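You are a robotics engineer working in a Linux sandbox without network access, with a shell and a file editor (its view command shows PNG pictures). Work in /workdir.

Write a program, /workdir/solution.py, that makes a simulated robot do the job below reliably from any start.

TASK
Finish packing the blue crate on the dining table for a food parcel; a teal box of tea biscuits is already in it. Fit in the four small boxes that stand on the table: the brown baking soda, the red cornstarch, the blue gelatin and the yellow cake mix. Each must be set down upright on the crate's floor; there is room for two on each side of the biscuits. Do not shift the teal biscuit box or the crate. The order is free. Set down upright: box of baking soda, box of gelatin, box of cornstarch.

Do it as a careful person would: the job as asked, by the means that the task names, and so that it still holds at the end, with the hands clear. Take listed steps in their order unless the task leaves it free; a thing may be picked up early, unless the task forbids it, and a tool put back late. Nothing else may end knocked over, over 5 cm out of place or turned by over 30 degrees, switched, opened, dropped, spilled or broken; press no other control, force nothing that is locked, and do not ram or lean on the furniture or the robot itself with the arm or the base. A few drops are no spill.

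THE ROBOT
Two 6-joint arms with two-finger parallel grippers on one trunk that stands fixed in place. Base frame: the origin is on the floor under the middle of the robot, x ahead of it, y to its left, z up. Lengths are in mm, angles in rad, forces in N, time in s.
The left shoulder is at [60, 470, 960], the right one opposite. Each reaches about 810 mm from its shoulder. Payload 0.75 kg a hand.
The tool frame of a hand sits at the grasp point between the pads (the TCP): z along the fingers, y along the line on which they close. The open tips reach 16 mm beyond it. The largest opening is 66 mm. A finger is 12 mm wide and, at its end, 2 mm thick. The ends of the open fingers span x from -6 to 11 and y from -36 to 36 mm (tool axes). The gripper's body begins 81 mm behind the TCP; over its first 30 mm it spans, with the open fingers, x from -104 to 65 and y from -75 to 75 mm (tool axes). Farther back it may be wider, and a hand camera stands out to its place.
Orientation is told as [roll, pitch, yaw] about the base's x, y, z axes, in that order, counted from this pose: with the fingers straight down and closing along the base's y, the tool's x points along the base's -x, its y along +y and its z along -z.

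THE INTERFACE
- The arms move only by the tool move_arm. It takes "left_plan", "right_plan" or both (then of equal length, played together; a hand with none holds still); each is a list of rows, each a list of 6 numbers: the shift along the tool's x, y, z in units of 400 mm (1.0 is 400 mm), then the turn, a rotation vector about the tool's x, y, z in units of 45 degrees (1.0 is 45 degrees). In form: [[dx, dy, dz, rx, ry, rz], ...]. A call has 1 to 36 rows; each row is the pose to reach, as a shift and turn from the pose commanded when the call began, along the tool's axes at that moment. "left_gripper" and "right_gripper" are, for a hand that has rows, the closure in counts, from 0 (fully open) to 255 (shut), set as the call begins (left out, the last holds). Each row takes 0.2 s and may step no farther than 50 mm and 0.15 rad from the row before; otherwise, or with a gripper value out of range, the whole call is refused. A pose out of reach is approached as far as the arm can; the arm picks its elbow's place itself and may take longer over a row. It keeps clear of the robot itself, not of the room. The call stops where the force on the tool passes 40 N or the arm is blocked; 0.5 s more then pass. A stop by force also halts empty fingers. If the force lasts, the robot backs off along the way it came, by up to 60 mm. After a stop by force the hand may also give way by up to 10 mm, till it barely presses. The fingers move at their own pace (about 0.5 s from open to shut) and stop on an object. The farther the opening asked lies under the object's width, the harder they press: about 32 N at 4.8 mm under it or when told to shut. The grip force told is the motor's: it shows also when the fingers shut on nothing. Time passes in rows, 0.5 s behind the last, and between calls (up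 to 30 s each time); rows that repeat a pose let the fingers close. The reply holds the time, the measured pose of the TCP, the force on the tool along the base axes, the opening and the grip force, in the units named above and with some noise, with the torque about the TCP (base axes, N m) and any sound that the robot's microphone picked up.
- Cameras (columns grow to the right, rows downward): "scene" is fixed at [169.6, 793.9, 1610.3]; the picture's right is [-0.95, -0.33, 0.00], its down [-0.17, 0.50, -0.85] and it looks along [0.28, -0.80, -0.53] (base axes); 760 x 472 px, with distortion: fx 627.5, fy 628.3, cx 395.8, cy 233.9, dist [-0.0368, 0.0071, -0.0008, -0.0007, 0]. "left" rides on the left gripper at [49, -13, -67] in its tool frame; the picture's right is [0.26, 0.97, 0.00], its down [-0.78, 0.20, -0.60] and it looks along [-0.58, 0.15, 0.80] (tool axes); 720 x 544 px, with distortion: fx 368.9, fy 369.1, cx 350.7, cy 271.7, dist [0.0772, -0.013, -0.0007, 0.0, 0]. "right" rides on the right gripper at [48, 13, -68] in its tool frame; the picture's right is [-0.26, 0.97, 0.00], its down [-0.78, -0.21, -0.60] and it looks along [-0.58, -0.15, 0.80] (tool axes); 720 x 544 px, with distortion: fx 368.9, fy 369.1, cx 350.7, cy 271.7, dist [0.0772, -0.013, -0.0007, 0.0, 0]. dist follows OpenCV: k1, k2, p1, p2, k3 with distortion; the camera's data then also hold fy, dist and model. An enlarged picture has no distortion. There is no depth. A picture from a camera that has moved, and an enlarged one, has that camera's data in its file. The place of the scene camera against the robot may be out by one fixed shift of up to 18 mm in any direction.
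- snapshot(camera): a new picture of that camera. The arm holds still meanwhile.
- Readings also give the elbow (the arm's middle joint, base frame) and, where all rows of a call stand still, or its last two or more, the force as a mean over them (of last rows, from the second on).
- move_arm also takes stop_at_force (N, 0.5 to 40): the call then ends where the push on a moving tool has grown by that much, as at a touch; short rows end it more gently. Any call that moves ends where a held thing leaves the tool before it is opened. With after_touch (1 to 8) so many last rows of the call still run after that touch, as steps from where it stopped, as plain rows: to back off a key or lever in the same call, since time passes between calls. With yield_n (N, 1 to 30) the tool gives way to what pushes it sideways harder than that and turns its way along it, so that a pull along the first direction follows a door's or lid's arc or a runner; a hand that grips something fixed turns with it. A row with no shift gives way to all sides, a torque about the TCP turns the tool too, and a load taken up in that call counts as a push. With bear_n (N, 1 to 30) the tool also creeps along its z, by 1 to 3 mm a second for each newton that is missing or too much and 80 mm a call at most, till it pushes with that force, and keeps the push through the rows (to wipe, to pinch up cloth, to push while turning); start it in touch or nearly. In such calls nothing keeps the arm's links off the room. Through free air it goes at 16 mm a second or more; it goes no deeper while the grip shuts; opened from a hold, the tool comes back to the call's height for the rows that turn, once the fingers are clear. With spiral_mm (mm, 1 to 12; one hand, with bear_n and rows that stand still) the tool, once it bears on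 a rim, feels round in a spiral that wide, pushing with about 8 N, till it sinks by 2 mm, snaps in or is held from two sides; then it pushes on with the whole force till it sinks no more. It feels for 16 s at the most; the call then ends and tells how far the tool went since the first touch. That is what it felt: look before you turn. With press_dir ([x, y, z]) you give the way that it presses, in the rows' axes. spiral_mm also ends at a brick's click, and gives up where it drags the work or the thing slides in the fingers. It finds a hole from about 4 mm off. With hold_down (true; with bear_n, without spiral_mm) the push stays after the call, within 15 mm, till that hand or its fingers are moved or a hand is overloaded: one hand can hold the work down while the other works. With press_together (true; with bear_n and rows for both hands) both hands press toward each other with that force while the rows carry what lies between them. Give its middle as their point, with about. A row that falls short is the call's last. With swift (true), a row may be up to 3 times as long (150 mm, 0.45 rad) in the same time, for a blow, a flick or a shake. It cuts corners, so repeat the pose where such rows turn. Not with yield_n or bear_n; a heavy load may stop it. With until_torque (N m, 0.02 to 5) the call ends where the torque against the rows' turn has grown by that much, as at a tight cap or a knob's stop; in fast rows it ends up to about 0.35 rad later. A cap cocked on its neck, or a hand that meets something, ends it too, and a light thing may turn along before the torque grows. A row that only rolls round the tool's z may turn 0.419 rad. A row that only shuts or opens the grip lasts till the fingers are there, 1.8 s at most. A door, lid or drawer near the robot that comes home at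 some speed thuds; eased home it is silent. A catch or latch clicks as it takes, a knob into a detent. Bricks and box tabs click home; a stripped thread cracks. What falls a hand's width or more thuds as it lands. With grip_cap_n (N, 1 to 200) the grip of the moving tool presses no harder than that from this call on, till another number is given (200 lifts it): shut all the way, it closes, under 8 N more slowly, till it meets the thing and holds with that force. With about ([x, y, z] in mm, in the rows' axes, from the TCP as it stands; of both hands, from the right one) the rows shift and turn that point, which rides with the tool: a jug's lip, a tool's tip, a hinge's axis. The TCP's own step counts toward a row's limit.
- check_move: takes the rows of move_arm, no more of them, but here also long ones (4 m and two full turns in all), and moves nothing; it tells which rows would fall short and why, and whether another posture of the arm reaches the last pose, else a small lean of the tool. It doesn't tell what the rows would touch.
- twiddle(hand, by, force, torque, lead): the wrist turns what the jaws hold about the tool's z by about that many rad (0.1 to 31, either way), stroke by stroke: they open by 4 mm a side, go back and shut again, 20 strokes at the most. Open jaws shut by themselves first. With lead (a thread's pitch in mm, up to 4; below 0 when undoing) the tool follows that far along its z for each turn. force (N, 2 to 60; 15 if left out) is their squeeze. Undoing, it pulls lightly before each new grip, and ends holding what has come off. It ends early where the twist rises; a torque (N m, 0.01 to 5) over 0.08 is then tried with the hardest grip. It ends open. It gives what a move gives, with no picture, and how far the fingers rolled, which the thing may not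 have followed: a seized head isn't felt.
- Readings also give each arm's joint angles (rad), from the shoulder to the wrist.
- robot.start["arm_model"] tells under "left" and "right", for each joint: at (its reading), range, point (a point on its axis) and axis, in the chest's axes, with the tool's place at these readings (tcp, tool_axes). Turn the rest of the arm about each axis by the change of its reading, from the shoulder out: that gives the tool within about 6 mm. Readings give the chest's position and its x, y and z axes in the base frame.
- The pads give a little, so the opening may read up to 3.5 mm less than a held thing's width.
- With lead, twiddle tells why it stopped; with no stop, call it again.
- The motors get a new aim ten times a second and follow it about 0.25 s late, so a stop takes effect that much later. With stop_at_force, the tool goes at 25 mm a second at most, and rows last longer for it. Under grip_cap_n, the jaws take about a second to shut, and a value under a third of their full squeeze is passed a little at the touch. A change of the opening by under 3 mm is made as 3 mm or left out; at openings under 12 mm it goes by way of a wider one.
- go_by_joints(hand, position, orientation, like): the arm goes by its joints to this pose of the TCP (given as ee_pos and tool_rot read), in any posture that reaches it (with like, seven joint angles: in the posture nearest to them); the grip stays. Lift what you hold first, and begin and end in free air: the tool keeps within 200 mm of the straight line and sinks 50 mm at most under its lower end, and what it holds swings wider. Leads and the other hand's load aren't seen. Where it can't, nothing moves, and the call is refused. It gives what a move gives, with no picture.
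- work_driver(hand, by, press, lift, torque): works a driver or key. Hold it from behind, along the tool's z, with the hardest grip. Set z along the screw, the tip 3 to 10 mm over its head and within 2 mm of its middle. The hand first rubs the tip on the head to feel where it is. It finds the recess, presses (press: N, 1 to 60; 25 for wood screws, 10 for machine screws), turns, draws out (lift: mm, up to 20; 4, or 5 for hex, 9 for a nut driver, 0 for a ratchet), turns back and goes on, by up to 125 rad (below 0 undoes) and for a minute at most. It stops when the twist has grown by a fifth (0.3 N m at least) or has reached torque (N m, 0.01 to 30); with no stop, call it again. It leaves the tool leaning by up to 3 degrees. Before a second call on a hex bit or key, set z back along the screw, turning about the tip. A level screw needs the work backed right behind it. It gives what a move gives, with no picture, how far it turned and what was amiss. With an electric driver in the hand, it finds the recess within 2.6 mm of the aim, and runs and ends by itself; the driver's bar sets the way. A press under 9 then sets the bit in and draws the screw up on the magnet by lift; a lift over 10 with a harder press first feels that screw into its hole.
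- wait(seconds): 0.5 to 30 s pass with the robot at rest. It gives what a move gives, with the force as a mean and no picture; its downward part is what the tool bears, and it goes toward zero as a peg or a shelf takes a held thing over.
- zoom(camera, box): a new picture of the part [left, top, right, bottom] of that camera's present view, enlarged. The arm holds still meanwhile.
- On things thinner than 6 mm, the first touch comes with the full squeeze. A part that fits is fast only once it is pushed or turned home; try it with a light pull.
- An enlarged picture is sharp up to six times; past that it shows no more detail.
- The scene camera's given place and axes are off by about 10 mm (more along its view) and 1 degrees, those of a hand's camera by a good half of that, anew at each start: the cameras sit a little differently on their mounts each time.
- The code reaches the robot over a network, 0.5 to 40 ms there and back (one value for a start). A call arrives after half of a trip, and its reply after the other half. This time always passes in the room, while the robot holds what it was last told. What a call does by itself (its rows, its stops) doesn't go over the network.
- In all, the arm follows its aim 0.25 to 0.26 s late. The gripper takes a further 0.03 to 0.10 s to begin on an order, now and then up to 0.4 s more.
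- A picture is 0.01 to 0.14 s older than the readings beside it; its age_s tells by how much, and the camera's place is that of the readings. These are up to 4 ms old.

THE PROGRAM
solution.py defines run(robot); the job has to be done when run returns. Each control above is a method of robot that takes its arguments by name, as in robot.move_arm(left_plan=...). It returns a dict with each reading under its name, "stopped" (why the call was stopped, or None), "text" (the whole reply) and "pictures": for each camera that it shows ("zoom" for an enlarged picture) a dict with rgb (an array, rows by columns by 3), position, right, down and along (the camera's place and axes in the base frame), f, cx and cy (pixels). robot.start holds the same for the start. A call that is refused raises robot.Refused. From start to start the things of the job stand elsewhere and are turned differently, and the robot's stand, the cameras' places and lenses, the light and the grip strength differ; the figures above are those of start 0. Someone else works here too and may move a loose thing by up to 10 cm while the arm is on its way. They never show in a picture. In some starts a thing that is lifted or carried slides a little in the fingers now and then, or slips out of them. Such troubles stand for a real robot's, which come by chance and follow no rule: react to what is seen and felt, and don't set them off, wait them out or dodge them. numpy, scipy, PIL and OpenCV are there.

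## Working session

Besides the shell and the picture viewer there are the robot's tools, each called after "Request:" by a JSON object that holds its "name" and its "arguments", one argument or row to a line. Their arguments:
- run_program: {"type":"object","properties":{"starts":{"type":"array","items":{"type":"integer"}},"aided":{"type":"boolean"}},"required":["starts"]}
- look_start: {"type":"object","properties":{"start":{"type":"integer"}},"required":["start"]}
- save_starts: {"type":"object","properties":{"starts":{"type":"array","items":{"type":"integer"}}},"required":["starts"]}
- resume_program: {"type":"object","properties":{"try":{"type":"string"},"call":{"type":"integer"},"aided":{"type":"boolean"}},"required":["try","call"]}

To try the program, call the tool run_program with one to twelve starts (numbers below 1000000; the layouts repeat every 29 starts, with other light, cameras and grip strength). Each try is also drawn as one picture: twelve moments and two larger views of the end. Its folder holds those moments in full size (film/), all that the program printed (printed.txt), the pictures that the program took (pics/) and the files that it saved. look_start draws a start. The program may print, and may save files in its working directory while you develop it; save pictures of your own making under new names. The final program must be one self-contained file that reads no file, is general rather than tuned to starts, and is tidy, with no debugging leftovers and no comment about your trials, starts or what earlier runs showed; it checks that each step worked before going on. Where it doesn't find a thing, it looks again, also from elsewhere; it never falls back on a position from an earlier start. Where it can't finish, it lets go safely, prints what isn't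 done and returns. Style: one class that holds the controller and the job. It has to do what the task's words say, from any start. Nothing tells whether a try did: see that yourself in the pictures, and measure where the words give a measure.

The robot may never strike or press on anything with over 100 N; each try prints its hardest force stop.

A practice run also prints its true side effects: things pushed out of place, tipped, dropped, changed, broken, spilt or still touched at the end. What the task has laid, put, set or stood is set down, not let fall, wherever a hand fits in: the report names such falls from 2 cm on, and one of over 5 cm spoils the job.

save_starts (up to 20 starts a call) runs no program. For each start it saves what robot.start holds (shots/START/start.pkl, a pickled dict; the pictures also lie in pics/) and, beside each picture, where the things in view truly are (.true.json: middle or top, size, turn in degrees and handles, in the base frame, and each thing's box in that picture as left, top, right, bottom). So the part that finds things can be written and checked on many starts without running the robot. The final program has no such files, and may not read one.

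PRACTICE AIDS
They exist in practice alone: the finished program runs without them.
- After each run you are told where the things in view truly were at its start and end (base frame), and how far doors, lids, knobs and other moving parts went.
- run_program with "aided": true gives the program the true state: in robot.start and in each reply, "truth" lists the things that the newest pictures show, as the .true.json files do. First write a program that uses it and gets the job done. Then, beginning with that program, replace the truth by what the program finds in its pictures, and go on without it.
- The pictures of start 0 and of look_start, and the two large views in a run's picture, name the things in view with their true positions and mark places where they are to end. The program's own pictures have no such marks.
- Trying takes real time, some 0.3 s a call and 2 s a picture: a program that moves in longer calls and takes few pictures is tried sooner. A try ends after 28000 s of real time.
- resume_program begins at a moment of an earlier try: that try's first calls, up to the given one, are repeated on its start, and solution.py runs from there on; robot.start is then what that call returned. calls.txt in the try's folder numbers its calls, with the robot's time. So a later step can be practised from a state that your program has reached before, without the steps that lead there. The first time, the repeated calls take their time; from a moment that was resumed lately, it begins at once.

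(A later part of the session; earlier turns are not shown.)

```bash
cd /workdir && cat src/c_arm.py src/d_plan.py
```

```text
# ---------------------------------------------------------------------------------------------------------------------
# The arms

SHOULDER = {"left": np.array([60.0, 470.0, 960.0]), "right": np.array([60.0, -470.0, 960.0])}
JOINT_SIGN = {"left": np.array([-1, 1, 1, -1, 1, -1]), "right": np.ones(6)}
# The wrist is kept bent one way: as it straightens, its two rolls come in line and the arm gets stuck.
JOINT_LOW = np.array([-3.054, -1.815, 0.035, -3.054, 0.14, -3.054])
JOINT_HIGH = np.array([3.054, 1.222, 3.107, 3.054, 2.199, 3.054])
UPPER_ARM, FOREARM, HAND = np.array([60.0, 0.0, 300.0]), 300.0, 199.7
FULL_STRETCH, STRAIGHT_ELBOW = 602.0, 0.76
DOWN = np.diag([-1.0, 1.0, -1.0])
OPEN, AJAR = 66.0, 55.0
PADS = np.array([3.0, 0.0, 12.0])

# Balls (centre in the tool's frame, radius) that cover a finger, counted from its pad, and the gripper's body.
FINGER_BALLS = np.array([(0, 1.5, 13.5, 3), (6, 1.5, 13.5, 3), (-2, 5, 4, 4), (6, 5, 4, 4), (-5, 8, -8, 6),
                         (7, 8, -8, 6), (-9, 12, -24, 8), (9, 12, -24, 8)]
                        + [(x, 17, z, 11) for x in (-17, 0, 17) for z in (-42, -60)], float)
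BODY_BALLS = np.array([(x, y, -86, 19) for x in (-12, 12) for y in (-57, -28, 0, 28, 57)]
                      + [(54, -13, -82, 13), (54, 13, -82, 13), (35, 0, -95, 18), (-84, 0, -119, 33)]
                      + [(-50, 0, -115, 28)] + [(0, 0, z, 40) for z in (-128, -164, -200)], float)


def tool_axes(heading, lean):
    """Fingers that close level and lean from straight down toward a heading."""
    return turn(2, heading) @ turn(1, -np.asarray(lean)) @ DOWN


def arm_chain(hand, joints):
    """The elbow, the wrist and the tool's pose at these joint angles."""
    q = np.moveaxis(joints, -1, 0)
    upper = turn(2, q[0]) @ turn(1, q[1])
    lower = upper @ turn(1, q[2])
    elbow = SHOULDER[hand] + upper @ UPPER_ARM
    wrist = elbow + lower[..., 2] * FOREARM
    axes = lower @ turn(2, q[3]) @ turn(1, q[4]) @ turn(2, q[5])
    return elbow, wrist, pose(axes, wrist + axes[..., 2] * HAND)


def tool_at(hand, joints):
    return arm_chain(hand, joints)[2]


def stretch_to(hand, tool):
    """The distance from the shoulder to the wrist at these tool poses."""
    return np.linalg.norm(tool[..., :3, 3] - HAND * tool[..., :3, 2] - SHOULDER[hand], axis=-1)


def joints_for(hand, tool):
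    """The joint angles for tool poses."""
    wrist, stretch = tool[..., :3, 3] - HAND * tool[..., :3, 2] - SHOULDER[hand], stretch_to(hand, tool)
    upper, crank = np.linalg.norm(UPPER_ARM), np.arctan2(UPPER_ARM[0], UPPER_ARM[2])
    span = np.clip(stretch, 100, FULL_STRETCH + 1)
    at_shoulder = np.arccos((upper ** 2 + span ** 2 - FOREARM ** 2) / (2 * upper * span))
    at_elbow = np.arccos((span ** 2 - upper ** 2 - FOREARM ** 2) / (2 * upper * FOREARM))
    waist = np.arctan2(wrist[..., 1], wrist[..., 0])
    lift, bend = np.arccos(wrist[..., 2] / stretch) - at_shoulder - crank, at_elbow + crank
    rest = np.swapaxes(turn(2, waist) @ turn(1, lift + bend), -1, -2) @ tool[..., :3, :3]
    return np.stack([waist, lift, bend, np.arctan2(rest[..., 1, 2], rest[..., 0, 2]),
                     np.arccos(np.clip(rest[..., 2, 2], -1, 1)), np.arctan2(rest[..., 2, 1], -rest[..., 2, 0])], -1)


def joints_along(hand, tools):
    """The joint angles that follow a row of tool poses without a jump."""
    return np.unwrap(joints_for(hand, tools), axis=0)


def strain_at(hand, joints):
    """The lever that arm and load have on the shoulder: how far out the elbow, the wrist and the tool are, summed."""
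    elbow, wrist, tool = arm_chain(hand, joints)
    return np.linalg.norm((np.array([elbow, wrist, tool[..., :3, 3]]) - SHOULDER[hand])[..., :2], axis=-1).sum(0)


def joint_error(hand, joints, goal):
    """The least change of the joints that takes the tool to a pose nearby."""
    tools = tool_at(hand, joints + np.vstack([np.zeros(6), 1e-4 * np.eye(6)]))
    weight = np.array([1, 1, 1, 200, 200, 200])
    jacobian = (pose_step(inverse(tools[0]) @ tools[1:]) * weight).T / 1e-4
    miss = pose_step(inverse(tools[0]) @ goal) * weight
    return np.linalg.solve(jacobian.T @ jacobian + 20 ** 2 * np.eye(6), jacobian.T @ miss)


def joint_lag(hand, joints, way, load):
    """How far the command must lie beyond the joints as they move this way (-1 to 1), with this share of a box."""
    tips = tool_at(hand, joints + np.vstack([np.zeros(6), 1e-4 * np.eye(6)]))[:, :3, 3]
    reach = (np.linalg.norm((tips[0] - SHOULDER[hand])[:2]) / 700) ** 2
    weight = np.array([0, -0.4 - 0.8 * reach, 0, 0, -0.1, 0]) + load * (tips[1:, 2] - tips[0, 2]) / 1e-4 / 850
    friction = np.array([0.13, 0.55 + 0.6 * reach, 0.42, 0.3, 0.35, 0.3])
    return (weight + way * friction) * DEG


def in_short_steps(hand, path, shift):
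    """A path of joint angles, with as many more between them as the rows' limits ask."""
    steps = pose_step(inverse(tool_at(hand, path[:-1])) @ tool_at(hand, path[1:]))
    sizes = np.max([np.linalg.norm(steps[:, :3], axis=-1) / shift, np.linalg.norm(steps[:, 3:], axis=-1) / 0.1,
                    np.abs(np.diff(path, axis=0)).sum(-1) / 0.25], 0)
    return np.concatenate([path[:1]] + [np.linspace(before, after, int(size) + 2)[1:]
                                        for before, after, size in zip(path, path[1:], sizes)])


def joint_room(joints):
    """How far the joints are from the ends of their range.  Those that move little need less room than the others."""
    return (np.minimum(joints - JOINT_LOW, JOINT_HIGH - joints) * (1, 5, 1, 1, 2, 1)).min(-1)


def hand_balls(width):
    finger = FINGER_BALLS + (0, width / 2, 0, 0)
    return np.concatenate([finger, finger * (1, -1, 1, 1), BODY_BALLS])


def arm_balls(hand, joints, width):
    """The centres and radii of balls that cover the gripper (first) and the arm."""
    elbow, wrist, tool = arm_chain(hand, joints)
    own, shares = hand_balls(width), np.linspace(0, 1, 7)[:-1, None]
    links = [end[..., None, :] * (1 - shares) + start[..., None, :] * shares
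             for start, end in ((wrist, elbow), (SHOULDER[hand], elbow))]
    return np.concatenate([carry(tool, own[:, :3]), *links], -2), np.r_[own[:, 3], np.full(2 * len(shares), 42.0)]


def block_distance(points, place, half):
    """Signed distances of points from a block."""
    beyond = np.abs((points - place[:3, 3]) @ place[:3, :3]) - half
    return np.linalg.norm(np.maximum(beyond, 0), axis=-1) + np.minimum(beyond.max(-1), 0)


# ---------------------------------------------------------------------------------------------------------------------
# Planning
#
# An arm reaches far only with its fingers leaning outward, and far out its shoulder can hold a box but not raise it.
# So a box may be dragged nearer first, or be set down on the table on its way, for the other hand or another grip.


def grip_pose(lean, depth):
    """The tool in a box's frame, leaning along the box by so many degrees, with the pads this far under its top."""
    axes = tool_axes(0, lean * DEG)
    return pose(axes, EZ * (BOX[2] - depth) - axes @ PADS)


GRIPS = [grip_pose(*grip) for grip in ((0, 32), (15, 32), (30, 32), (45, 30), (55, 28), (64, 25), (72, 22))]
HOLDS = list(itertools.product(HANDS, GRIPS))
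FLIPS = pose(turn(2, [0, np.pi]))
# A box that no square grip reaches is taken askew, by its near end, and turns as the fingers shut.  Each row: the
# degrees, the pads' place ahead and aside, how far from the box's middle they end up, and the cost.
SKEWS = np.array([(0, 0, 0, 0, 0)] + [(s * angle, ahead, s * aside, offset, cost) for s in (-1, 1)
                                      for angle, ahead, aside, offset, cost in (
    (8, 0, 2, 0, 1), (15, -15, 6, 22, 2), (23, -20, 10, 32, 4), (29, -21, 12, 37, 6), (35, -19, 13, 39, 9))])
PICKS = FLIPS[:, None] @ pose(turn(2, SKEWS[:, 0] * DEG)) @ pose(position=SKEWS[:, 1:4] * (1, 1, 0))
# Places in the crate: side of the biscuits (-1 or 1), mm along them, degrees.
SLOTS = np.array([(side, s * y, t * yaw) for side in (-1, 1) for s in (-1, 1) for t in (-1, 1)
                  for y, yaw in ((28, 0), (50, 0), (60, 0), (20, 60), (37, 60)) if yaw or t > 0], float)
SOLE = np.array(list(itertools.product(np.linspace(-1, 1, 7), np.linspace(-1, 1, 4), [-1]))) * BOX
FREE_HEIGHT = TABLE_HEIGHT + 2 * BOX[2] + 28
TRANSFER_COST, REPEAT_COST, SETBACK_COST, GIVE_UP_COST = 2.0, 0.2, 0.5, 1000.0


def ramp(value, free, limit):
    """A cost that grows from nothing at the free value to 1 at the limit, and is endless past it."""
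    share = (value - free) / (limit - free)
    return np.where(share > 1, np.inf, np.maximum(share, 0) ** 2)


def lowest(tool, width=OPEN):
    balls = hand_balls(width)
    return (carry(tool, balls[:, :3])[..., 2] - balls[:, 3]).min(-1)


def hover_over(tool):
    """The pose straight above, where the hand is clear of all boxes."""
    return shifted(tool, np.maximum(FREE_HEIGHT - lowest(tool), 0)[..., None] * EZ)


def posture_costs(hand, tools, rise):
    """How awkward these poses are for the arm, which must also get straight above them; and their strain."""
    joints, stretch = joints_for(hand, tools), stretch_to(hand, tools)
    farthest = np.maximum(stretch, stretch_to(hand, shifted(tools, rise[..., None] * EZ)))
    aside, strain = wrap(np.arctan2(-tools[..., 0, 1], tools[..., 1, 1]) - joints[..., 0]), strain_at(hand, joints)
    return (5 * ramp(farthest, 565, FULL_STRETCH - 2) + ramp(stretch, 320, 250) + 4 * ramp(strain, 1460, 1720)
            + ramp(joint_room(joints), 0.5, 0.12) + 0.15 * (aside / 1.57) ** 2 + 0.3 * (1 + tools[..., 2, 2]) ** 2,
            strain)


def site_costs(places, holds, width, inside):
    """By place of a box and by hold: the postures' costs, their strain, and functions for what a block adds.

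    Inside tells which places are in the crate: the box must rise farther from them, and has less room.
    """
    tools, rise = places[..., None, :, :] @ np.array([grip for _, grip in holds]), np.where(inside, 120, 85)
    base, strain = np.stack([posture_costs(hand, tools[..., k, :, :], rise) for k, (hand, _) in enumerate(holds)], -1)
    usable, balls = np.isfinite(base), hand_balls(width)
    tools, soles = tools[usable], carry(places, SOLE + 30 * EZ)

    def near_hand(block):
        cost, gaps = np.zeros(base.shape), np.full(len(tools), np.inf)
        near = block_distance(carry(tools, -90 * EZ[None])[:, 0], *block) < 170
        gaps[near] = (block_distance(carry(tools[near], balls[:, :3]), *block) - balls[:, 3]).min(-1)
        cost[usable] = 1.5 * ramp(gaps, 16, 2)
        return cost

    def near_box(block):
        gaps = block_distance(soles, *block).min(-1)
        return 2 * np.where(inside, ramp(gaps, 12, 5), ramp(gaps, 45, 18))[..., None]

    return Record(base=base, strain=strain, near_hand=near_hand, near_box=near_box)


def ranked_transfers(scene, strength, doubts, held=None):
    """Yields the transfers that may come next, best first, by the cost of packing all boxes that way.

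    One that isn't taken counts as impossible for those after it.
    Strength is the strain at which a box can still be raised.  Doubts are added costs by box and hold.  Held is the
    name, hand and grip of a box in the air.
    """
    names, slots = list(scene.boxes), len(scene.slots)
    holds, plain = HOLDS + ([held[1:]] if held else []), len(HOLDS)
    starts, ends = np.array(list(scene.boxes.values())), np.concatenate([scene.slots, scene.stages])[:, None] @ FLIPS
    inside, packed = np.arange(len(ends)) < slots, np.array([name in scene.packed for name in names])
    pick = site_costs(starts[:, None, None] @ PICKS, holds, OPEN, packed[:, None, None])
    put, ends = site_costs(ends, holds, AJAR, inside[:, None]), ends.reshape(-1, 4, 4)
    for table in (pick, put):
        table.lift = TRANSFER_COST + 8 * ramp(table.strain, strength - 70, strength + 50) ** 2
    pick.base += SKEWS[:, 4:] + sum(pick.near_hand(block) for block in scene.blocks)
    pick.base[..., :plain] += np.array([doubts[name] for name in names])[:, None, None]
    pick.base[..., plain:] = pick.lift[:, :, SKEWS[:, 3] > 0] = put.lift[..., plain:] = np.inf
    put.base += sum(put.near_hand(block) + put.near_box(block) for block in scene.blocks)
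    put.base[slots:] += scene.stage_costs[:, None, None]
    put.lift[:slots] += TRANSFER_COST
    pick.lift[packed] += TRANSFER_COST
    refused = {name: np.zeros((len(ends), len(holds)), bool) for name in names}

    @functools.cache
    def hindrance(other):
        """What a box, by name or by its slot, adds to the costs of picking and of putting."""
        block = (scene.boxes[other] if other in names else scene.slots[other], BOX)
        return pick.near_hand(block), put.near_hand(block) + put.near_box(block)

    @functools.cache
    def drags(name, flip):
        """The ends to which a box may be dragged, as indices, and the costs of that."""
        step = inverse(scene.boxes[name] @ FLIPS[flip]) @ ends
        costs = (ramp(np.linalg.norm(step[:, :3, 3], axis=-1), 0, 140) + ramp(np.abs(yaw_of(step)), 0, 1.2)) / 2
        near = np.flatnonzero(np.isfinite(costs) & ~inside.repeat(2) & (name not in scene.packed))
        return near, TRANSFER_COST + costs[near, None]

    def options(name, waiting, filled):
        """The ways to move a box, each with the costs by skew and hold of the grip, and by end and hold of the rest."""
        k, rest = names.index(name), waiting - {name}
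        taking = pick.base[k] + sum(hindrance(other)[0][k] for other in rest | filled)
        putting = put.base + sum(hindrance(other)[1] for other in rest | filled)
        putting += 4 * refused[name].reshape(putting.shape)
        arrive, leave, onward = putting.min(1), (putting + put.lift).min(1), np.full(len(inside), np.inf)
        for n in np.flatnonzero(inside & np.isfinite(arrive).any(1)):
            onward[n] = cheapest(rest, filled | {int(n)})
        for _ in range(2):
            onward = np.minimum(onward, (leave + (arrive + onward[:, None]).min(0)).min(1))
        total = (putting + np.minimum(onward, 5 * GIVE_UP_COST)[:, None, None]).reshape(len(ends), -1)
        total[refused[name]] = np.inf
        for flip in (0, 1):
            near, costs = drags(name, flip)
            yield Record(drags=False, flip=flip, first=taking[flip] + pick.lift[k, flip], ends=range(len(ends)),
                         rest=total)
            yield Record(drags=True, flip=flip, first=taking[flip], ends=near, rest=total[near] + costs)

    @functools.cache
    def cheapest(waiting, filled):
        costs = [GIVE_UP_COST * len(waiting - scene.packed)]
        for name in waiting if costs[0] else ():
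            costs += [(way.first.min(0) + way.rest.min(0, initial=np.inf)).min()
                      for way in options(name, waiting, filled)]
        return min(costs)

    def transfers(name, way, hold, count):
        (hand, grip), skew = holds[hold], way.first[:, hold].argmin()
        for n in np.argsort(way.rest[:, hold])[:count]:
            yield Record(name=name, hold=hold, hand=hand, drags=way.drags, site=way.ends[n], end=ends[way.ends[n]],
                         skew=SKEWS[skew, 0] * DEG,
                         grasp=PICKS[way.flip, skew] @ grip, grip=shifted(grip, -SKEWS[skew, 3] * EX),
                         packs=way.ends[n] < 2 * slots, cost=way.rest[n, hold] + (0 if held else way.first[skew, hold]))

    if held:
        found = transfers(held[0], next(options(held[0], frozenset(names), frozenset())), plain, 60)
        yield from (each for each in found if np.isfinite(each.cost))
    for spread in () if held else (1.5, 1.5, 1.5, 3, 3, 6, 6, np.inf):
        cheapest.cache_clear()
        found = [each for name in names for way in options(name, frozenset(names), frozenset())
                 for hold in range(plain) for each in transfers(name, way, hold, 12)]
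        found.sort(key=lambda each: each.cost)
        for each in found:
            if each.cost >= min(found[0].cost + spread, GIVE_UP_COST * (len(names) - len(scene.packed))):
                break
            yield each
            refused[each.name][each.site, each.hold] = True


def clear_of(hand, path, balls):
    """Whether the arm keeps away from the ends of its joints' range and from these balls, or gets no nearer."""
    centres, radii = arm_balls(hand, path, OPEN)
    gaps = np.linalg.norm(centres[:, ::2, None] - balls[::2, :3], axis=-1) - radii[::2, None] - balls[::2, 3]
    gaps, room = gaps.min((1, 2)), joint_room(path)
    return room.min() > min(0.04, room[0] - 0.005) and gaps.min() > min(40, gaps[0] - 2)


def swing_path(hand, start, end, balls):
    """Joint angles that take an empty hand from one posture to another, over everything on the table; or None."""
    shares = np.linspace(0, 1, 4 + int(np.abs((end - start) * (2, 2, 1.5, 1, 1, 1)).max() / 0.12))[:, None]
    level = min(FREE_HEIGHT, *lowest(tool_at(hand, np.array([start, end])))) - 3
    for arch, fold in itertools.product((0, 0.3, 0.6), (0, 0.06, 0.12, 0.2, 0.3, 0.45, 0.6)):
        path = start + (end - start) * shares + np.sin(np.pi * shares) * (0, -fold - arch / 2, arch, 0, 0, 0)
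        if lowest(tool_at(hand, path)).min() > level and clear_of(hand, path, balls):
            return path
    return None


def loaded_balls(grip):
    """The centres and radii of balls that cover the hand and the foot of the box in it, in the tool's frame."""
    own = hand_balls(2 * BOX[1])
    return np.vstack([own[:, :3], carry(inverse(grip), SOLE)]), np.r_[own[:, 3], np.zeros(len(SOLE))]


def lifts_over(points, radii, blocks, margin):
    """For each row of balls, how far it has to be lifted to pass over the blocks that it would come near."""
    lifts = np.zeros(len(points))
    for place, half in blocks:
        near = block_distance(points * (1, 1, 0) + place[2, 3] * EZ, place, half) < radii + margin
        top = place[2, 3] + np.abs(place[2, :3]) @ half
        lifts = np.maximum(lifts, (near * (top + radii + max(margin, 16) - points[..., 2])).max(-1))
    return lifts


def drag_path(hand, first, grip, end, blocks, balls):
    """Joint angles that drag a box from this pose of the tool to its end pose, straight or bowed; or None."""
    shares, (points, radii) = np.linspace(0, 1, 21), loaded_balls(grip)
    bow = np.sin(np.pi * shares ** 0.7)[:, None] * unit((SHOULDER[hand] - first[:3, 3]) * (1, 1, 0))
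    for margin, pull in itertools.product((18, 11), (0, 15, 35)):
        tools = shifted(blend(first, end @ grip, shares), pull * bow)
        gaps = np.min([(block_distance(carry(tools, points), *block) - radii).min(-1) for block in blocks], 0)
        path = joints_along(hand, tools)
        if (gaps.min() > min(margin, gaps[0] - 1) and stretch_to(hand, tools[2:]).max() < FULL_STRETCH
                and clear_of(hand, path, balls)):
            return path
    return None


def overtaxed(hand, joints, strength):
    """Whether a loaded shoulder can't rise here: by the weight, or as the joints' friction would read as a blow."""
    return (strain_at(hand, joints) > strength) | (joints[..., 2] < STRAIGHT_ELBOW)


def carry_tracks(hand, first, last, swivel):
    """Ways of the tool from one pose to another: straight, bowed, and with a dip that keeps the wrist bent."""
    shares = np.linspace(0, 1, 41)
    turned, bow = blend(pose(turn(2, swivel) @ first[:3, :3]), pose(last[:3, :3]), shares), np.sin(np.pi * shares)
    for dip, pull, pivot in itertools.product((0, 12 * DEG, 24 * DEG), (0, 40, 90, -40), (0, -HAND)):
        axes = turn(2, swivel * (shares - 1)) @ turned[:, :3, :3] @ turn(1, dip * bow)
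        track = np.linspace(*carry(np.array([first, last]), pivot * EZ[None])[:, 0], len(shares))
        track += pull * bow[:, None] * unit((SHOULDER[hand] - track) * (1, 1, 0))
        yield pose(axes, track - pivot * axes[..., 2])


def carry_path(hand, first, grip, end, blocks, balls, strength):
    """Joint angles that carry a box to above its end pose, no higher than it has to go; or None.

    The path ends a little short, as a strained arm can correct itself outward but not inward.
    """
    last, (points, radii), shares = end @ grip, loaded_balls(grip), np.linspace(0, 1, 9)
    short, swivel = 6 * turn(2, joints_for(hand, last)[0])[:, 0], wrap(yaw_of(end) - yaw_of(first @ inverse(grip)))
    strength, fallback = max(strength, strain_at(hand, joints_for(hand, first))) + 10, None
    for margin in (20, 14, 8):
        for tools in carry_tracks(hand, first, shifted(last, -short), swivel):
            moved = carry(tools, points)
            lifts = np.maximum(lifts_over(moved, radii, blocks, margin), TABLE_HEIGHT + 26 - moved[..., 2].min(-1))
            heights = tools[:, 2, 3] + np.maximum(lifts, 0)
            heights = np.max([heights, np.r_[heights[1:], 0], np.r_[0, heights[:-1]]], 0)
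            tools[:, 2, 3] = np.minimum(np.maximum.accumulate(heights), np.maximum.accumulate(heights[::-1])[::-1])
            up, down = blend(first, tools[0], shares), blend(shifted(tools[-1], short), last, shares)
            tools = np.concatenate([up, tools, down])
            path, stretch = joints_along(hand, tools), stretch_to(hand, tools[len(shares):]).max()
            steps = np.diff(path, axis=0)
            hard = (strain_at(hand, path[1:]) > strength) | overtaxed(hand, path[1:], strength) & (steps[:, 2] > 0)
            heave = -np.minimum(steps[hard, 1], 0).sum()
            if heave < 0.5 * DEG and stretch < FULL_STRETCH - 3 and clear_of(hand, path, balls):
                if stretch < max(585, stretch_to(hand, last) + 8):
                    return path[:-len(shares)]
                fallback = path[:-len(shares)] if fallback is None else fallback
    return fallback
```

```bash
cd /workdir && cat src/e_filter.py
```

```text
# ---------------------------------------------------------------------------------------------------------------------
# The controller and the job

# The filter's state: six numbers for each of these.
PARTS = ["scene", "table", "crate", "biscuits", *BOXES, "left joints", "left mount", "right joints", "right mount"]
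PART = {name: slice(6 * k, 6 * k + 6) for k, name in enumerate(PARTS)}
MODELS = {"crate": crate_model(), "biscuits": biscuit_model(), **{name: box_model(c) for name, c in BOXES.items()}}

# Where the left hand's camera looks from; the right one is opposite.  Between transfers the hands wait at the first.
LOOKOUTS = np.array([(300, 400, 1150), (510, 400, 1120), (270, 150, 1160), (430, 560, 1080), (400, 240, 1120)], float)
UPRIGHT = turn(2, np.arange(0, 180, 15) * DEG)
ROW_UNITS = np.array([400.0] * 3 + [45 * DEG] * 3)
GRIP_FORCE = 12


def require(condition, trouble):
    if not condition:
        raise RuntimeError(trouble)


def doubt(x, y, z, roll, pitch, yaw, pivot=(0, 0, 0)):
    """The covariance of a pose from its spreads in mm and degrees; it turns about the pivot."""
    lever = np.eye(6)
    lever[:3, 3:] = np.cross(np.eye(3), pivot)
    return lever @ np.diag(np.array([x, y, z, roll * DEG, pitch * DEG, yaw * DEG]) ** 2) @ lever.T


def resting(shift, yaw):
    return doubt(shift, shift, 0.3, 0.1, 0.1, yaw)


def solid_blocks(name, place):
    if name != "crate":
        return [(place, BISCUITS if name == "biscuits" else BOX)]
    return [(place @ pose(position=axis * s * (CRATE - WALL / 2)), CRATE * (1 - axis) + axis * WALL / 2)
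            for axis in (EX, EY) for s in (-1, 1)]


class Packer:
    """Keeps the estimate of the scene, drives the arms and packs the crate."""

    def __init__(self, robot):
        self.robot = robot
        self.rng = np.random.default_rng(0)
        self.state, self.cov = np.zeros(6 * len(PARTS)), np.zeros((6 * len(PARTS),) * 2)
        self.anchor, self.holder, self.handled, self.ground = {}, {}, [], np.zeros((0, 2))
        self.strength, self.doubts = 1495, {name: np.zeros(len(HOLDS)) for name in BOXES}
        self.arms = {hand: Record(bias=np.zeros(6), way=np.zeros(6), asked=OPEN) for hand in HANDS}
        self.read(robot.start)
        self.reset("scene", doubt(14, 14, 24, 1.1, 1.1, 1.1))
        self.reset("table", doubt(0, 0, 3, 0, 0, 0))
        self.lenses = {camera: make_view(robot.start["pictures"][camera]) for camera in CAMERAS}
        for camera, lens in self.lenses.items():
            lens.camera, lens.readings = camera, self.arms
        for hand, arm in self.arms.items():
            arm.command, arm.mount = arm.tool, inverse(arm.tool) @ self.lenses[hand].given
            self.reset(hand + " mount", doubt(3.5, 3.5, 7, 0.45, 0.45, 0.45))
            self.reset(hand + " joints", np.diag((np.array([1.1, 0.7, 0.8, 2.5, 1.4, 2.5]) * DEG) ** 2))

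    def read(self, reply):
        for hand, arm in self.arms.items():
            arm.joints = np.delete(reply[hand + "_joint angles"], 2) * JOINT_SIGN[hand]
            axes = Rotation.from_euler("xyz", reply[hand + "_tool_rot"]).as_matrix() @ DOWN
            arm.tool, arm.width = pose(axes, reply[hand + "_ee_pos"]), reply[hand + "_width"]

    # ----- The estimate

    def reset(self, name, covariance, anchor=None):
        """Begin anew with one part of the state."""
        part = PART[name]
        self.state[part], self.cov[part], self.cov[:, part] = 0, 0, 0
        self.cov[part, part] = covariance
        if anchor is not None:
            self.anchor[name] = anchor

    def loosen(self, name, covariance):
        self.cov[PART[name], PART[name]] += covariance

    def true_joints(self, hand):
        return self.arms[hand].joints + self.state[PART[hand + " joints"]]

    def true_tool(self, hand, state=None, reading=None):
        state, reading = self.state if state is None else state, reading or self.arms[hand]
        joints = reading.joints + state[..., PART[hand + " joints"]]
        return reading.tool @ inverse(tool_at(hand, reading.joints)) @ tool_at(hand, joints)

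    def camera(self, view, state=None):
        state = self.state if state is None else state
        if view.camera == "scene":
            return view.given @ step_pose(state[..., PART["scene"]])
        mount = self.arms[view.camera].mount @ step_pose(state[..., PART[view.camera + " mount"]])
        return self.true_tool(view.camera, state, view.readings[view.camera]) @ mount

    def where(self, name, state=None, view=None):
        """The pose of a thing, or of a hand's fingers; in a view, as the arms stood when it was taken."""
        state = self.state if state is None else state
        hand = name if name in HANDS else self.holder.get(name)
        tool = hand and self.true_tool(hand, state, view and view.readings[hand])
        if name in HANDS:
            return tool
        anchor, step = self.anchor[name], step_pose(state[..., PART[name]])
        place = pose(step[..., :3, :3] @ anchor[:3, :3], anchor[:3, 3] + step[..., :3, 3])
        return tool @ place if hand else shifted(place, state[..., PART["table"]][..., :3])

    def blocks(self, without=()):
        return [block for name in self.anchor if name not in without for block in solid_blocks(name, self.where(name))]

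    def balls(self, hand):
        return np.column_stack(arm_balls(hand, self.true_joints(hand), self.arms[hand].width))

    # ----- Seeing

    def view(self, camera, points=None):
        """A new view, enlarged to the part that holds these points; None if they are out of it."""
        if points is not None:
            lens = self.lenses[camera]
            seen, size = carry(inverse(self.camera(lens)), points), np.array(lens.usable.shape[::-1])
            pixels = np.clip(project(lens, seen), 0, size)
            low, high = pixels.min(0), pixels.max(0)
            if seen[:, 2].max() < 20 or (high - low).min() < 20:
                return None
            part = size * max(((high - low) / size).max(), 0.2)
            if part[0] < 0.75 * size[0] and seen[:, 2].min() > 20:
                low = np.clip((low + high - part) / 2, 0, size - part)
                reply = self.robot.zoom(camera=camera, box=np.r_[low, low + part].astype(int).tolist())
                return self.view_of(camera, reply["pictures"]["zoom"])
        return self.view_of(camera, self.robot.snapshot(camera=camera)["pictures"][camera])

    def look_at(self, names, margin, cameras=CAMERAS):
        points = np.concatenate([self.where(name)[:3, 3] + corners(np.array([margin, margin, 90])) for name in names])
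        return list(filter(None, (self.view(camera, points) for camera in cameras)))

    def view_of(self, camera, picture):
        view = make_view(picture)
        view.camera, view.balls = camera, np.concatenate([self.balls(hand) for hand in HANDS if hand != camera])
        view.readings = {hand: Record(**vars(arm)) for hand, arm in self.arms.items()}
        if camera in HANDS:
            view.readings[camera].tool = view.given @ inverse(self.arms[camera].mount)
            if self.arms[camera].width > 60:
                self.follow(camera, [view], least=0.85)
            for s in (-1, 1):
                finger = (FINGER_OUTLINE + EY * self.arms[camera].width / 2) * (1, s, 1)
                blank_out(view.usable, view, carry(inverse(self.camera(view)) @ self.where(camera, view=view), finger))
        return view

    def measure(self, view, name, search=None):
        """Fit a thing or the fingers in a view, as far around as the estimate's doubt or else the search's."""
        states = self.state + np.vstack([np.zeros(len(self.state)), 1e-4 * np.eye(len(self.state))])
        relative = inverse(self.camera(view, states)) @ self.where(name, states, view)
        predicted, jacobian = relative[0], pose_step(inverse(relative[0]) @ relative[1:]).T / 1e-4
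        eye = inverse(predicted)[:3, 3]
        noise = doubt(0.6, 0.6, 0.6, 0.1, 0.1, 0.1, eye) + doubt(0.5, 0.5, 0.5, 0.3, 0.3, 0.3)
        spread = jacobian @ self.cov @ jacobian.T + noise
        if search is not None:
            spread = np.linalg.inv(np.linalg.inv(spread) + np.linalg.inv(search))
        if name in HANDS:
            model, blocks, balls = finger_model(view.readings[name].width), [], np.zeros((0, 4))
        else:
            model, back = MODELS[name], inverse(self.where(name, view=view))
            blocks = [(back @ place, half - 0.5) for place, half in self.blocks([name])]
            if name == "crate":
                blocks += [(shifted(place, -2.5 * EZ), np.where(half > WALL, half - (9, 9, 2.5), 0.5))
                           for place, half in solid_blocks(name, np.eye(4))]
            balls = view.balls.copy()
            balls[:, :3] = carry(back, balls[:, :3])

        def hidden(points, seen_from):
            return behind_blocks(seen_from, points, blocks) | behind_balls(eye, points + eye - seen_from, balls)

        fit = fit_body(view, model, predicted, spread, hidden, self.rng)
        if fit:
            fit.jacobian, fit.noise, fit.miss = jacobian, noise, pose_step(inverse(predicted) @ fit.relative)
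        return fit

    def absorb(self, fit):
        soften = np.linalg.inv(np.eye(6) + fit.normal @ fit.noise)
        normal, pull = soften @ fit.normal, soften @ (fit.normal @ fit.miss + fit.slope)
        link = self.cov @ fit.jacobian.T
        gain = link @ np.linalg.inv(np.eye(6) + normal @ fit.jacobian @ link)
        self.state = self.state + gain @ pull
        self.cov = self.cov - gain @ normal @ link.T
        self.cov = (self.cov + self.cov.T) / 2

    def follow(self, name, views, search=None, least=0.56):
        """Fit a thing in each view and take in the good fits.  The merit is above 0 if they speak for its pose."""
        due = found = merit = 0
        for view in views:
            fit = self.measure(view, name, search)
            if fit:
                due, found = due + fit.count, found + fit.count * fit.support
                merit += fit.count * max(fit.support - least - 0.06, -0.08)
                latitude = min(fit.latitude, 15)
                if fit.support > least + 0.007 * latitude and fit.count * fit.support > 8 + 3 * latitude:
                    self.absorb(fit)
        return Record(due=due, merit=merit, sure=merit > 5 + 0.02 * due, gone=found < 0.5 * due - 20)

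    def best_of(self, trials):
        """Follow a thing from each trial's guess of its pose.  Gives the best result, not yet taken in."""
        before, results = (self.state, self.cov, self.anchor), [Record(due=0, merit=-np.inf, sure=False)]
        for name, guess, prior, *seeing in trials:
            self.state, self.cov, self.anchor = (part.copy() for part in before)
            self.reset(name, prior, guess)
            result = self.follow(name, *seeing)
            result.name, result.place, result.estimate = name, self.where(name), (self.state, self.cov, self.anchor)
            results.append(result)
        self.state, self.cov, self.anchor = before
        return max(results, key=lambda result: result.merit)

    def adopt(self, result):
        if result.sure:
            self.state, self.cov, self.anchor = result.estimate
        return result.sure

    def scores(self, names, view, attitudes, spots, depth):
        """Scores by thing, attitude and spot in one view, outside the boxes that are known."""
        camera, unexplained = self.camera(view), view.usable.copy()
        for name in set(BOXES) & set(self.anchor):
            blank_out(unexplained, view, carry(inverse(camera) @ self.where(name, view=view), corners(BOX)))
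        models = [MODELS[name] for name in names]
        return np.stack([pair_scores(view, camera, unexplained, models, each, spots, depth) for each in attitudes], 1)

    def spot_crate(self, views, least=0.56):
        """Roughly where the crate is, or None.  Each view is searched by itself, as they aren't yet in line."""
        spots = grid(np.array([550, 0, TABLE_HEIGHT + CRATE[2]]), (260, 500), 16)
        attitudes = turn(2, np.arange(-90, 90, 15) * DEG)
        best = self.best_of(("crate", guess, resting(80, 20), [view], doubt(14, 14, 14, 2, 2, 6), least)
                            for view in views for score in self.scores(["crate"], view, attitudes, spots, 16)
                            for guess in best_poses(score, attitudes, spots, 4, 30))
        return pose(turn(2, yaw_of(best.place)), np.r_[best.place[:2, 3], spots[0, 2]]) if best.sure else None

    def find_boxes(self, names, views, spots, attitudes):
        """Search for boxes at these spots, and take in one after the other, the plainest first."""
        while names := [name for name in names if name not in self.anchor]:
            free = spots
            for block in self.blocks():
                free = free[block_distance(free, *block) > 14]
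            scores = sum(self.scores(names, view, attitudes, free, 8) for view in views)
            if not self.adopt(self.best_of((name, guess, resting(7, 8), views) for name, score in zip(names, scores)
                                           for guess in best_poses(score, attitudes, free, 4, 24))):
                break
```

Request:
{"name": "run_program", "arguments": {
  "starts": [114,115,116,117,118,119,120,121,122,123,124,125],
  "aided": false
}}

```text
start 114: the program ran to its end; ended at 406 s after 247 calls; force stops 0; side effects: none; picture: runs/020_start114/film.png
truly, at the start (base frame, mm): box of baking soda middle [685.0, -353.0, 825.0], turned -91.0 degrees; recycling crate middle [580.0, -100.0, 805.0], turned 0.0 degrees; box of gelatin middle [563.0, 232.0, 825.0], turned 48.0 degrees; box of cornstarch middle [518.0, -304.0, 825.0], turned 1.0 degrees; box of cake mix middle [457.0, 179.0, 825.0], turned -163.0 degrees; box of tea biscuits middle [580.0, -100.0, 794.0], turned 90.0 degrees
truly, at the end (base frame, mm): box of baking soda middle [655.0, -160.0, 829.0], turned 179.0 degrees; recycling crate middle [580.0, -100.0, 805.0], turned 0.0 degrees; box of gelatin middle [508.0, -65.0, 829.0], turned -60.0 degrees; box of cornstarch middle [506.0, -153.0, 829.0], turned 0.0 degrees; box of cake mix middle [657.0, -64.0, 829.0], turned -120.0 degrees
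truly, parts that move: far table leaf slides from 0 (shut) to 300 (open) mm: 0 at the start, 0 to 0 on the way, 0 at the end; near table leaf slides from 0 (shut) to 300 (open) mm: 0 at the start, 0 to 0 on the way, 0 at the end
All four boxes stand upright in the crate.

start 115: the program ran to its end; ended at 1738 s after 812 calls; force stops 0; side effects: box tipped; can crate was pushed out of place; picture: runs/020_start115/film.png
truly, at the start (base frame, mm): box of baking soda middle [560.0, -499.0, 825.0], turned -176.0 degrees; recycling crate middle [530.0, -150.0, 805.0], turned 0.0 degrees; box of gelatin middle [582.0, 22.0, 825.0], turned -100.0 degrees; box of cornstarch middle [450.0, -370.0, 825.0], turned 0.0 degrees; box of cake mix middle [456.0, 171.0, 825.0], turned 17.0 degrees; box of tea biscuits middle [530.0, -150.0, 794.0], turned 90.0 degrees
truly, at the end (base frame, mm): box of baking soda middle [675.0, -188.0, 829.0], turned -17.0 degrees; recycling crate middle [586.0, -193.0, 805.0], turned -17.0 degrees; box of gelatin middle [611.0, -161.0, 899.0], turned -119.0 degrees; box of cornstarch middle [498.0, -219.0, 829.0], turned -17.0 degrees; box of cake mix middle [526.0, -137.0, 829.0], turned -77.0 degrees; box of tea biscuits middle [582.0, -187.0, 794.0], turned 71.0 degrees
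Setback: the baking soda slipped out of the fingers.
Setback: a box isn't where it was.
Setback: a box isn't where it was.
Setback: a box isn't where it was.
Setback: a box isn't where it was.
Setback: a box isn't where it was.
Setback: a box isn't where it was.
Setback: a box isn't where it was.
Setback: a box isn't where it was.
Setback: a box isn't where it was.
Setback: a box isn't where it was.
Setback: the baking soda isn't seen in the fingers.
Setback: the gelatin isn't seen in the fingers.
Setback: the gelatin isn't seen in the fingers.
Setback: the crate isn't where it was.
Not done: baking soda, gelatin not packed.

start 116: the program ran to its end; ended at 480 s after 303 calls; force stops 4, the hardest at 40 N; side effects: none; picture: runs/020_start116/film.png
truly, at the start (base frame, mm): box of baking soda middle [757.0, -353.0, 825.0], turned -129.0 degrees; recycling crate middle [580.0, -100.0, 805.0], turned 0.0 degrees; box of gelatin middle [650.0, 120.0, 825.0], turned 0.0 degrees; box of cornstarch middle [447.0, -270.0, 825.0], turned -174.0 degrees; box of cake mix middle [493.0, 76.0, 825.0], turned -87.0 degrees; box of tea biscuits middle [580.0, -100.0, 794.0], turned 90.0 degrees
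truly, at the end (base frame, mm): box of baking soda middle [655.0, -64.0, 829.0], turned -120.0 degrees; recycling crate middle [580.0, -100.0, 805.0], turned 0.0 degrees; box of gelatin middle [510.0, -64.0, 829.0], turned -60.0 degrees; box of cornstarch middle [505.0, -150.0, 829.0], turned -180.0 degrees; box of cake mix middle [655.0, -159.0, 829.0], turned 0.0 degrees
truly, parts that move: near table leaf slides from 0 (shut) to 300 (open) mm: 0 at the start, 0 to 0 on the way, 0 at the end; far table leaf slides from 0 (shut) to 300 (open) mm: 0 at the start, 0 to 0 on the way, 0 at the end
Setback: the right arm was stopped in row 11 (right hand): the force on the tool passed its limit at 40 N (the readings are from after the stop).
All four boxes stand upright in the crate.

start 117: the program ran to its end; ended at 360 s after 216 calls; force stops 0; side effects: none; picture: runs/020_start117/film.png
truly, at the start (base frame, mm): box of baking soda middle [660.0, -422.0, 825.0], turned -172.0 degrees; recycling crate middle [580.0, -100.0, 805.0], turned 0.0 degrees; box of gelatin middle [593.0, 213.0, 825.0], turned -174.0 degrees; box of cornstarch middle [472.0, -318.0, 825.0], turned -90.0 degrees; box of cake mix middle [483.0, 165.0, 825.0], turned -167.0 degrees; box of tea biscuits middle [580.0, -100.0, 794.0], turned 90.0 degrees
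truly, at the end (base frame, mm): box of baking soda middle [506.0, -150.0, 829.0], turned 180.0 degrees; recycling crate middle [580.0, -100.0, 805.0], turned 0.0 degrees; box of gelatin middle [508.0, -67.0, 829.0], turned 120.0 degrees; box of cornstarch middle [653.0, -158.0, 829.0], turned -180.0 degrees; box of cake mix middle [653.0, -65.0, 829.0], turned -120.0 degrees
truly, parts that move: near table leaf slides from 0 (shut) to 300 (open) mm: 0 at the start, 0 to 0 on the way, 0 at the end; far table leaf slides from 0 (shut) to 300 (open) mm: 0 at the start, 0 to 0 on the way, 0 at the end
All four boxes stand upright in the crate.

start 118: the program ran to its end; ended at 273 s after 171 calls; force stops 0; side effects: none; picture: runs/020_start118/film.png
truly, at the start (base frame, mm): box of baking soda middle [452.0, -390.0, 825.0], turned 90.0 degrees; recycling crate middle [480.0, -150.0, 805.0], turned 0.0 degrees; box of gelatin middle [534.0, 96.0, 825.0], turned 164.0 degrees; box of cornstarch middle [349.0, -413.0, 825.0], turned 14.0 degrees; box of cake mix middle [400.0, 70.0, 825.0], turned 0.0 degrees; box of tea biscuits middle [480.0, -150.0, 794.0], turned 90.0 degrees
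truly, at the end (base frame, mm): box of baking soda middle [552.0, -186.0, 829.0], turned 60.0 degrees; recycling crate middle [480.0, -150.0, 805.0], turned 0.0 degrees; box of gelatin middle [408.0, -113.0, 829.0], turned 120.0 degrees; box of cornstarch middle [408.0, -202.0, 829.0], turned 0.0 degrees; box of cake mix middle [553.0, -103.0, 829.0], turned -1.0 degrees; box of tea biscuits middle [480.0, -150.0, 794.0], turned 90.0 degrees
truly, parts that move: near table leaf slides from 0 (shut) to 300 (open) mm: 0 at the start, 0 to 0 on the way, 0 at the end
All four boxes stand upright in the crate.

start 119: the program ran to its end; ended at 294 s after 184 calls; force stops 0; side effects: none; picture: runs/020_start119/film.png
truly, at the start (base frame, mm): box of baking soda middle [556.0, -340.0, 825.0], turned -180.0 degrees; recycling crate middle [530.0, -100.0, 805.0], turned 0.0 degrees; box of gelatin middle [635.0, 216.0, 825.0], turned -76.0 degrees; box of cornstarch middle [460.0, -424.0, 825.0], turned -86.0 degrees; box of cake mix middle [503.0, 67.0, 825.0], turned 86.0 degrees; box of tea biscuits middle [530.0, -100.0, 794.0], turned 90.0 degrees
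truly, at the end (base frame, mm): box of baking soda middle [605.0, -137.0, 829.0], turned -120.0 degrees; recycling crate middle [530.0, -100.0, 805.0], turned 0.0 degrees; box of gelatin middle [457.0, -40.0, 829.0], turned 0.0 degrees; box of cornstarch middle [605.0, -51.0, 829.0], turned 180.0 degrees; box of cake mix middle [456.0, -139.0, 829.0], turned 120.0 degrees; box of tea biscuits middle [530.0, -100.0, 794.0], turned 90.0 degrees
All four boxes stand upright in the crate.

start 120: the program ran to its end; ended at 329 s after 204 calls; force stops 0; side effects: none; picture: runs/020_start120/film.png
truly, at the start (base frame, mm): box of baking soda middle [720.0, -262.0, 825.0], turned 6.0 degrees; recycling crate middle [530.0, 0.0, 805.0], turned 0.0 degrees; box of gelatin middle [619.0, 215.0, 825.0], turned -82.0 degrees; box of cornstarch middle [424.0, -268.0, 825.0], turned 179.0 degrees; box of cake mix middle [476.0, 176.0, 825.0], turned 13.0 degrees; box of tea biscuits middle [530.0, 0.0, 794.0], turned 90.0 degrees
truly, at the end (base frame, mm): box of baking soda middle [603.0, -46.0, 829.0], turned 0.0 degrees; recycling crate middle [530.0, 0.0, 805.0], turned 0.0 degrees; box of gelatin middle [607.0, 35.0, 829.0], turned -60.0 degrees; box of cornstarch middle [455.0, -48.0, 829.0], turned -180.0 degrees; box of cake mix middle [457.0, 37.0, 829.0], turned -60.0 degrees
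truly, parts that move: near table leaf slides from 0 (shut) to 300 (open) mm: 0 at the start, 0 to 0 on the way, 0 at the end
Setback: the cake mix is held too high.
All four boxes stand upright in the crate.

start 121: the program ran to its end; ended at 332 s after 211 calls; force stops 0; side effects: none; picture: runs/020_start121/film.png
truly, at the start (base frame, mm): box of baking soda middle [582.0, -362.0, 825.0], turned -18.0 degrees; recycling crate middle [530.0, -150.0, 805.0], turned 0.0 degrees; box of gelatin middle [600.0, 70.0, 825.0], turned 0.0 degrees; box of cornstarch middle [458.0, -343.0, 825.0], turned 50.0 degrees; box of cake mix middle [429.0, 112.0, 825.0], turned 0.0 degrees; box of tea biscuits middle [530.0, -150.0, 794.0], turned 90.0 degrees
truly, at the end (base frame, mm): box of baking soda middle [604.0, -100.0, 829.0], turned 0.0 degrees; recycling crate middle [530.0, -150.0, 805.0], turned 0.0 degrees; box of gelatin middle [605.0, -186.0, 829.0], turned -120.0 degrees; box of cornstarch middle [457.0, -201.0, 829.0], turned 0.0 degrees; box of cake mix middle [457.0, -114.0, 829.0], turned -60.0 degrees; box of tea biscuits middle [530.0, -150.0, 794.0], turned 90.0 degrees
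truly, parts that move: near table leaf slides from 0 (shut) to 300 (open) mm: 0 at the start, 0 to 0 on the way, 0 at the end
All four boxes stand upright in the crate.

start 122: the program ran to its end; ended at 273 s after 182 calls; force stops 0; side effects: none; picture: runs/020_start122/film.png
truly, at the start (base frame, mm): box of baking soda middle [600.0, -370.0, 825.0], turned 0.0 degrees; recycling crate middle [530.0, -150.0, 805.0], turned 0.0 degrees; box of gelatin middle [654.0, 154.0, 825.0], turned 128.0 degrees; box of cornstarch middle [485.0, -361.0, 825.0], turned -78.0 degrees; box of cake mix middle [402.0, 56.0, 825.0], turned -178.0 degrees; box of tea biscuits middle [530.0, -150.0, 794.0], turned 90.0 degrees
truly, at the end (base frame, mm): box of baking soda middle [603.0, -188.0, 829.0], turned 60.0 degrees; recycling crate middle [530.0, -150.0, 805.0], turned 0.0 degrees; box of gelatin middle [454.0, -117.0, 829.0], turned 119.0 degrees; box of cornstarch middle [458.0, -201.0, 829.0], turned -180.0 degrees; box of cake mix middle [607.0, -104.0, 829.0], turned -180.0 degrees; box of tea biscuits middle [530.0, -150.0, 794.0], turned 90.0 degrees
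All four boxes stand upright in the crate.

start 123: the program ran to its end; ended at 406 s after 266 calls; force stops 0; side effects: none; picture: runs/020_start123/film.png
truly, at the start (base frame, mm): box of baking soda middle [674.0, -316.0, 825.0], turned -85.0 degrees; recycling crate middle [530.0, -150.0, 805.0], turned 0.0 degrees; box of gelatin middle [581.0, 32.0, 825.0], turned 99.0 degrees; box of cornstarch middle [442.0, -350.0, 825.0], turned 0.0 degrees; box of cake mix middle [416.0, 78.0, 825.0], turned -40.0 degrees; box of tea biscuits middle [530.0, -150.0, 794.0], turned 90.0 degrees
truly, at the end (base frame, mm): box of baking soda middle [601.0, -186.0, 829.0], turned -120.0 degrees; recycling crate middle [530.0, -150.0, 805.0], turned 0.0 degrees; box of gelatin middle [457.0, -103.0, 829.0], turned 0.0 degrees; box of cornstarch middle [456.0, -202.0, 829.0], turned 0.0 degrees; box of cake mix middle [603.0, -100.0, 829.0], turned 180.0 degrees; box of tea biscuits middle [530.0, -150.0, 794.0], turned 90.0 degrees
truly, parts that move: near table leaf slides from 0 (shut) to 300 (open) mm: 0 at the start, 0 to 0 on the way, 0 at the end
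All four boxes stand upright in the crate.

start 124: the program ran to its end; ended at 276 s after 173 calls; force stops 0; side effects: none; picture: runs/020_start124/film.png
truly, at the start (base frame, mm): box of baking soda middle [579.0, -375.0, 825.0], turned 129.0 degrees; recycling crate middle [530.0, -100.0, 805.0], turned 0.0 degrees; box of gelatin middle [600.0, 120.0, 825.0], turned 0.0 degrees; box of cornstarch middle [406.0, -386.0, 825.0], turned 93.0 degrees; box of cake mix middle [459.0, 169.0, 825.0], turned 84.0 degrees; box of tea biscuits middle [530.0, -100.0, 794.0], turned 90.0 degrees
truly, at the end (base frame, mm): box of baking soda middle [604.0, -51.0, 829.0], turned 180.0 degrees; recycling crate middle [530.0, -100.0, 805.0], turned 0.0 degrees; box of gelatin middle [456.0, -39.0, 829.0], turned 0.0 degrees; box of cornstarch middle [604.0, -137.0, 829.0], turned 60.0 degrees; box of cake mix middle [454.0, -139.0, 829.0], turned 120.0 degrees; box of tea biscuits middle [530.0, -100.0, 794.0], turned 90.0 degrees
truly, parts that move: far table leaf slides from 0 (shut) to 300 (open) mm: 0 at the start, 0 to 0 on the way, 0 at the end; near table leaf slides from 0 (shut) to 300 (open) mm: 0 at the start, 0 to 0 on the way, 0 at the end
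All four boxes stand upright in the crate.

start 125: the program ran to its end; ended at 341 s after 224 calls; force stops 0; side effects: none; picture: runs/020_start125/film.png
truly, at the start (base frame, mm): box of baking soda middle [681.0, -362.0, 825.0], turned -161.0 degrees; recycling crate middle [530.0, -150.0, 805.0], turned 0.0 degrees; box of gelatin middle [600.0, 70.0, 825.0], turned 0.0 degrees; box of cornstarch middle [424.0, -381.0, 825.0], turned -2.0 degrees; box of cake mix middle [427.0, 113.0, 825.0], turned 133.0 degrees; box of tea biscuits middle [530.0, -150.0, 794.0], turned 90.0 degrees
truly, at the end (base frame, mm): box of baking soda middle [603.0, -189.0, 829.0], turned -121.0 degrees; recycling crate middle [530.0, -150.0, 805.0], turned 0.0 degrees; box of gelatin middle [456.0, -114.0, 829.0], turned -59.0 degrees; box of cornstarch middle [455.0, -203.0, 829.0], turned 0.0 degrees; box of cake mix middle [603.0, -101.0, 829.0], turned 1.0 degrees; box of tea biscuits middle [530.0, -150.0, 794.0], turned 90.0 degrees
truly, parts that move: near table leaf slides from 0 (shut) to 300 (open) mm: 0 at the start, 0 to 0 on the way, 0 at the end
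Setback: the cornstarch is held too high.
All four boxes stand upright in the crate.
```

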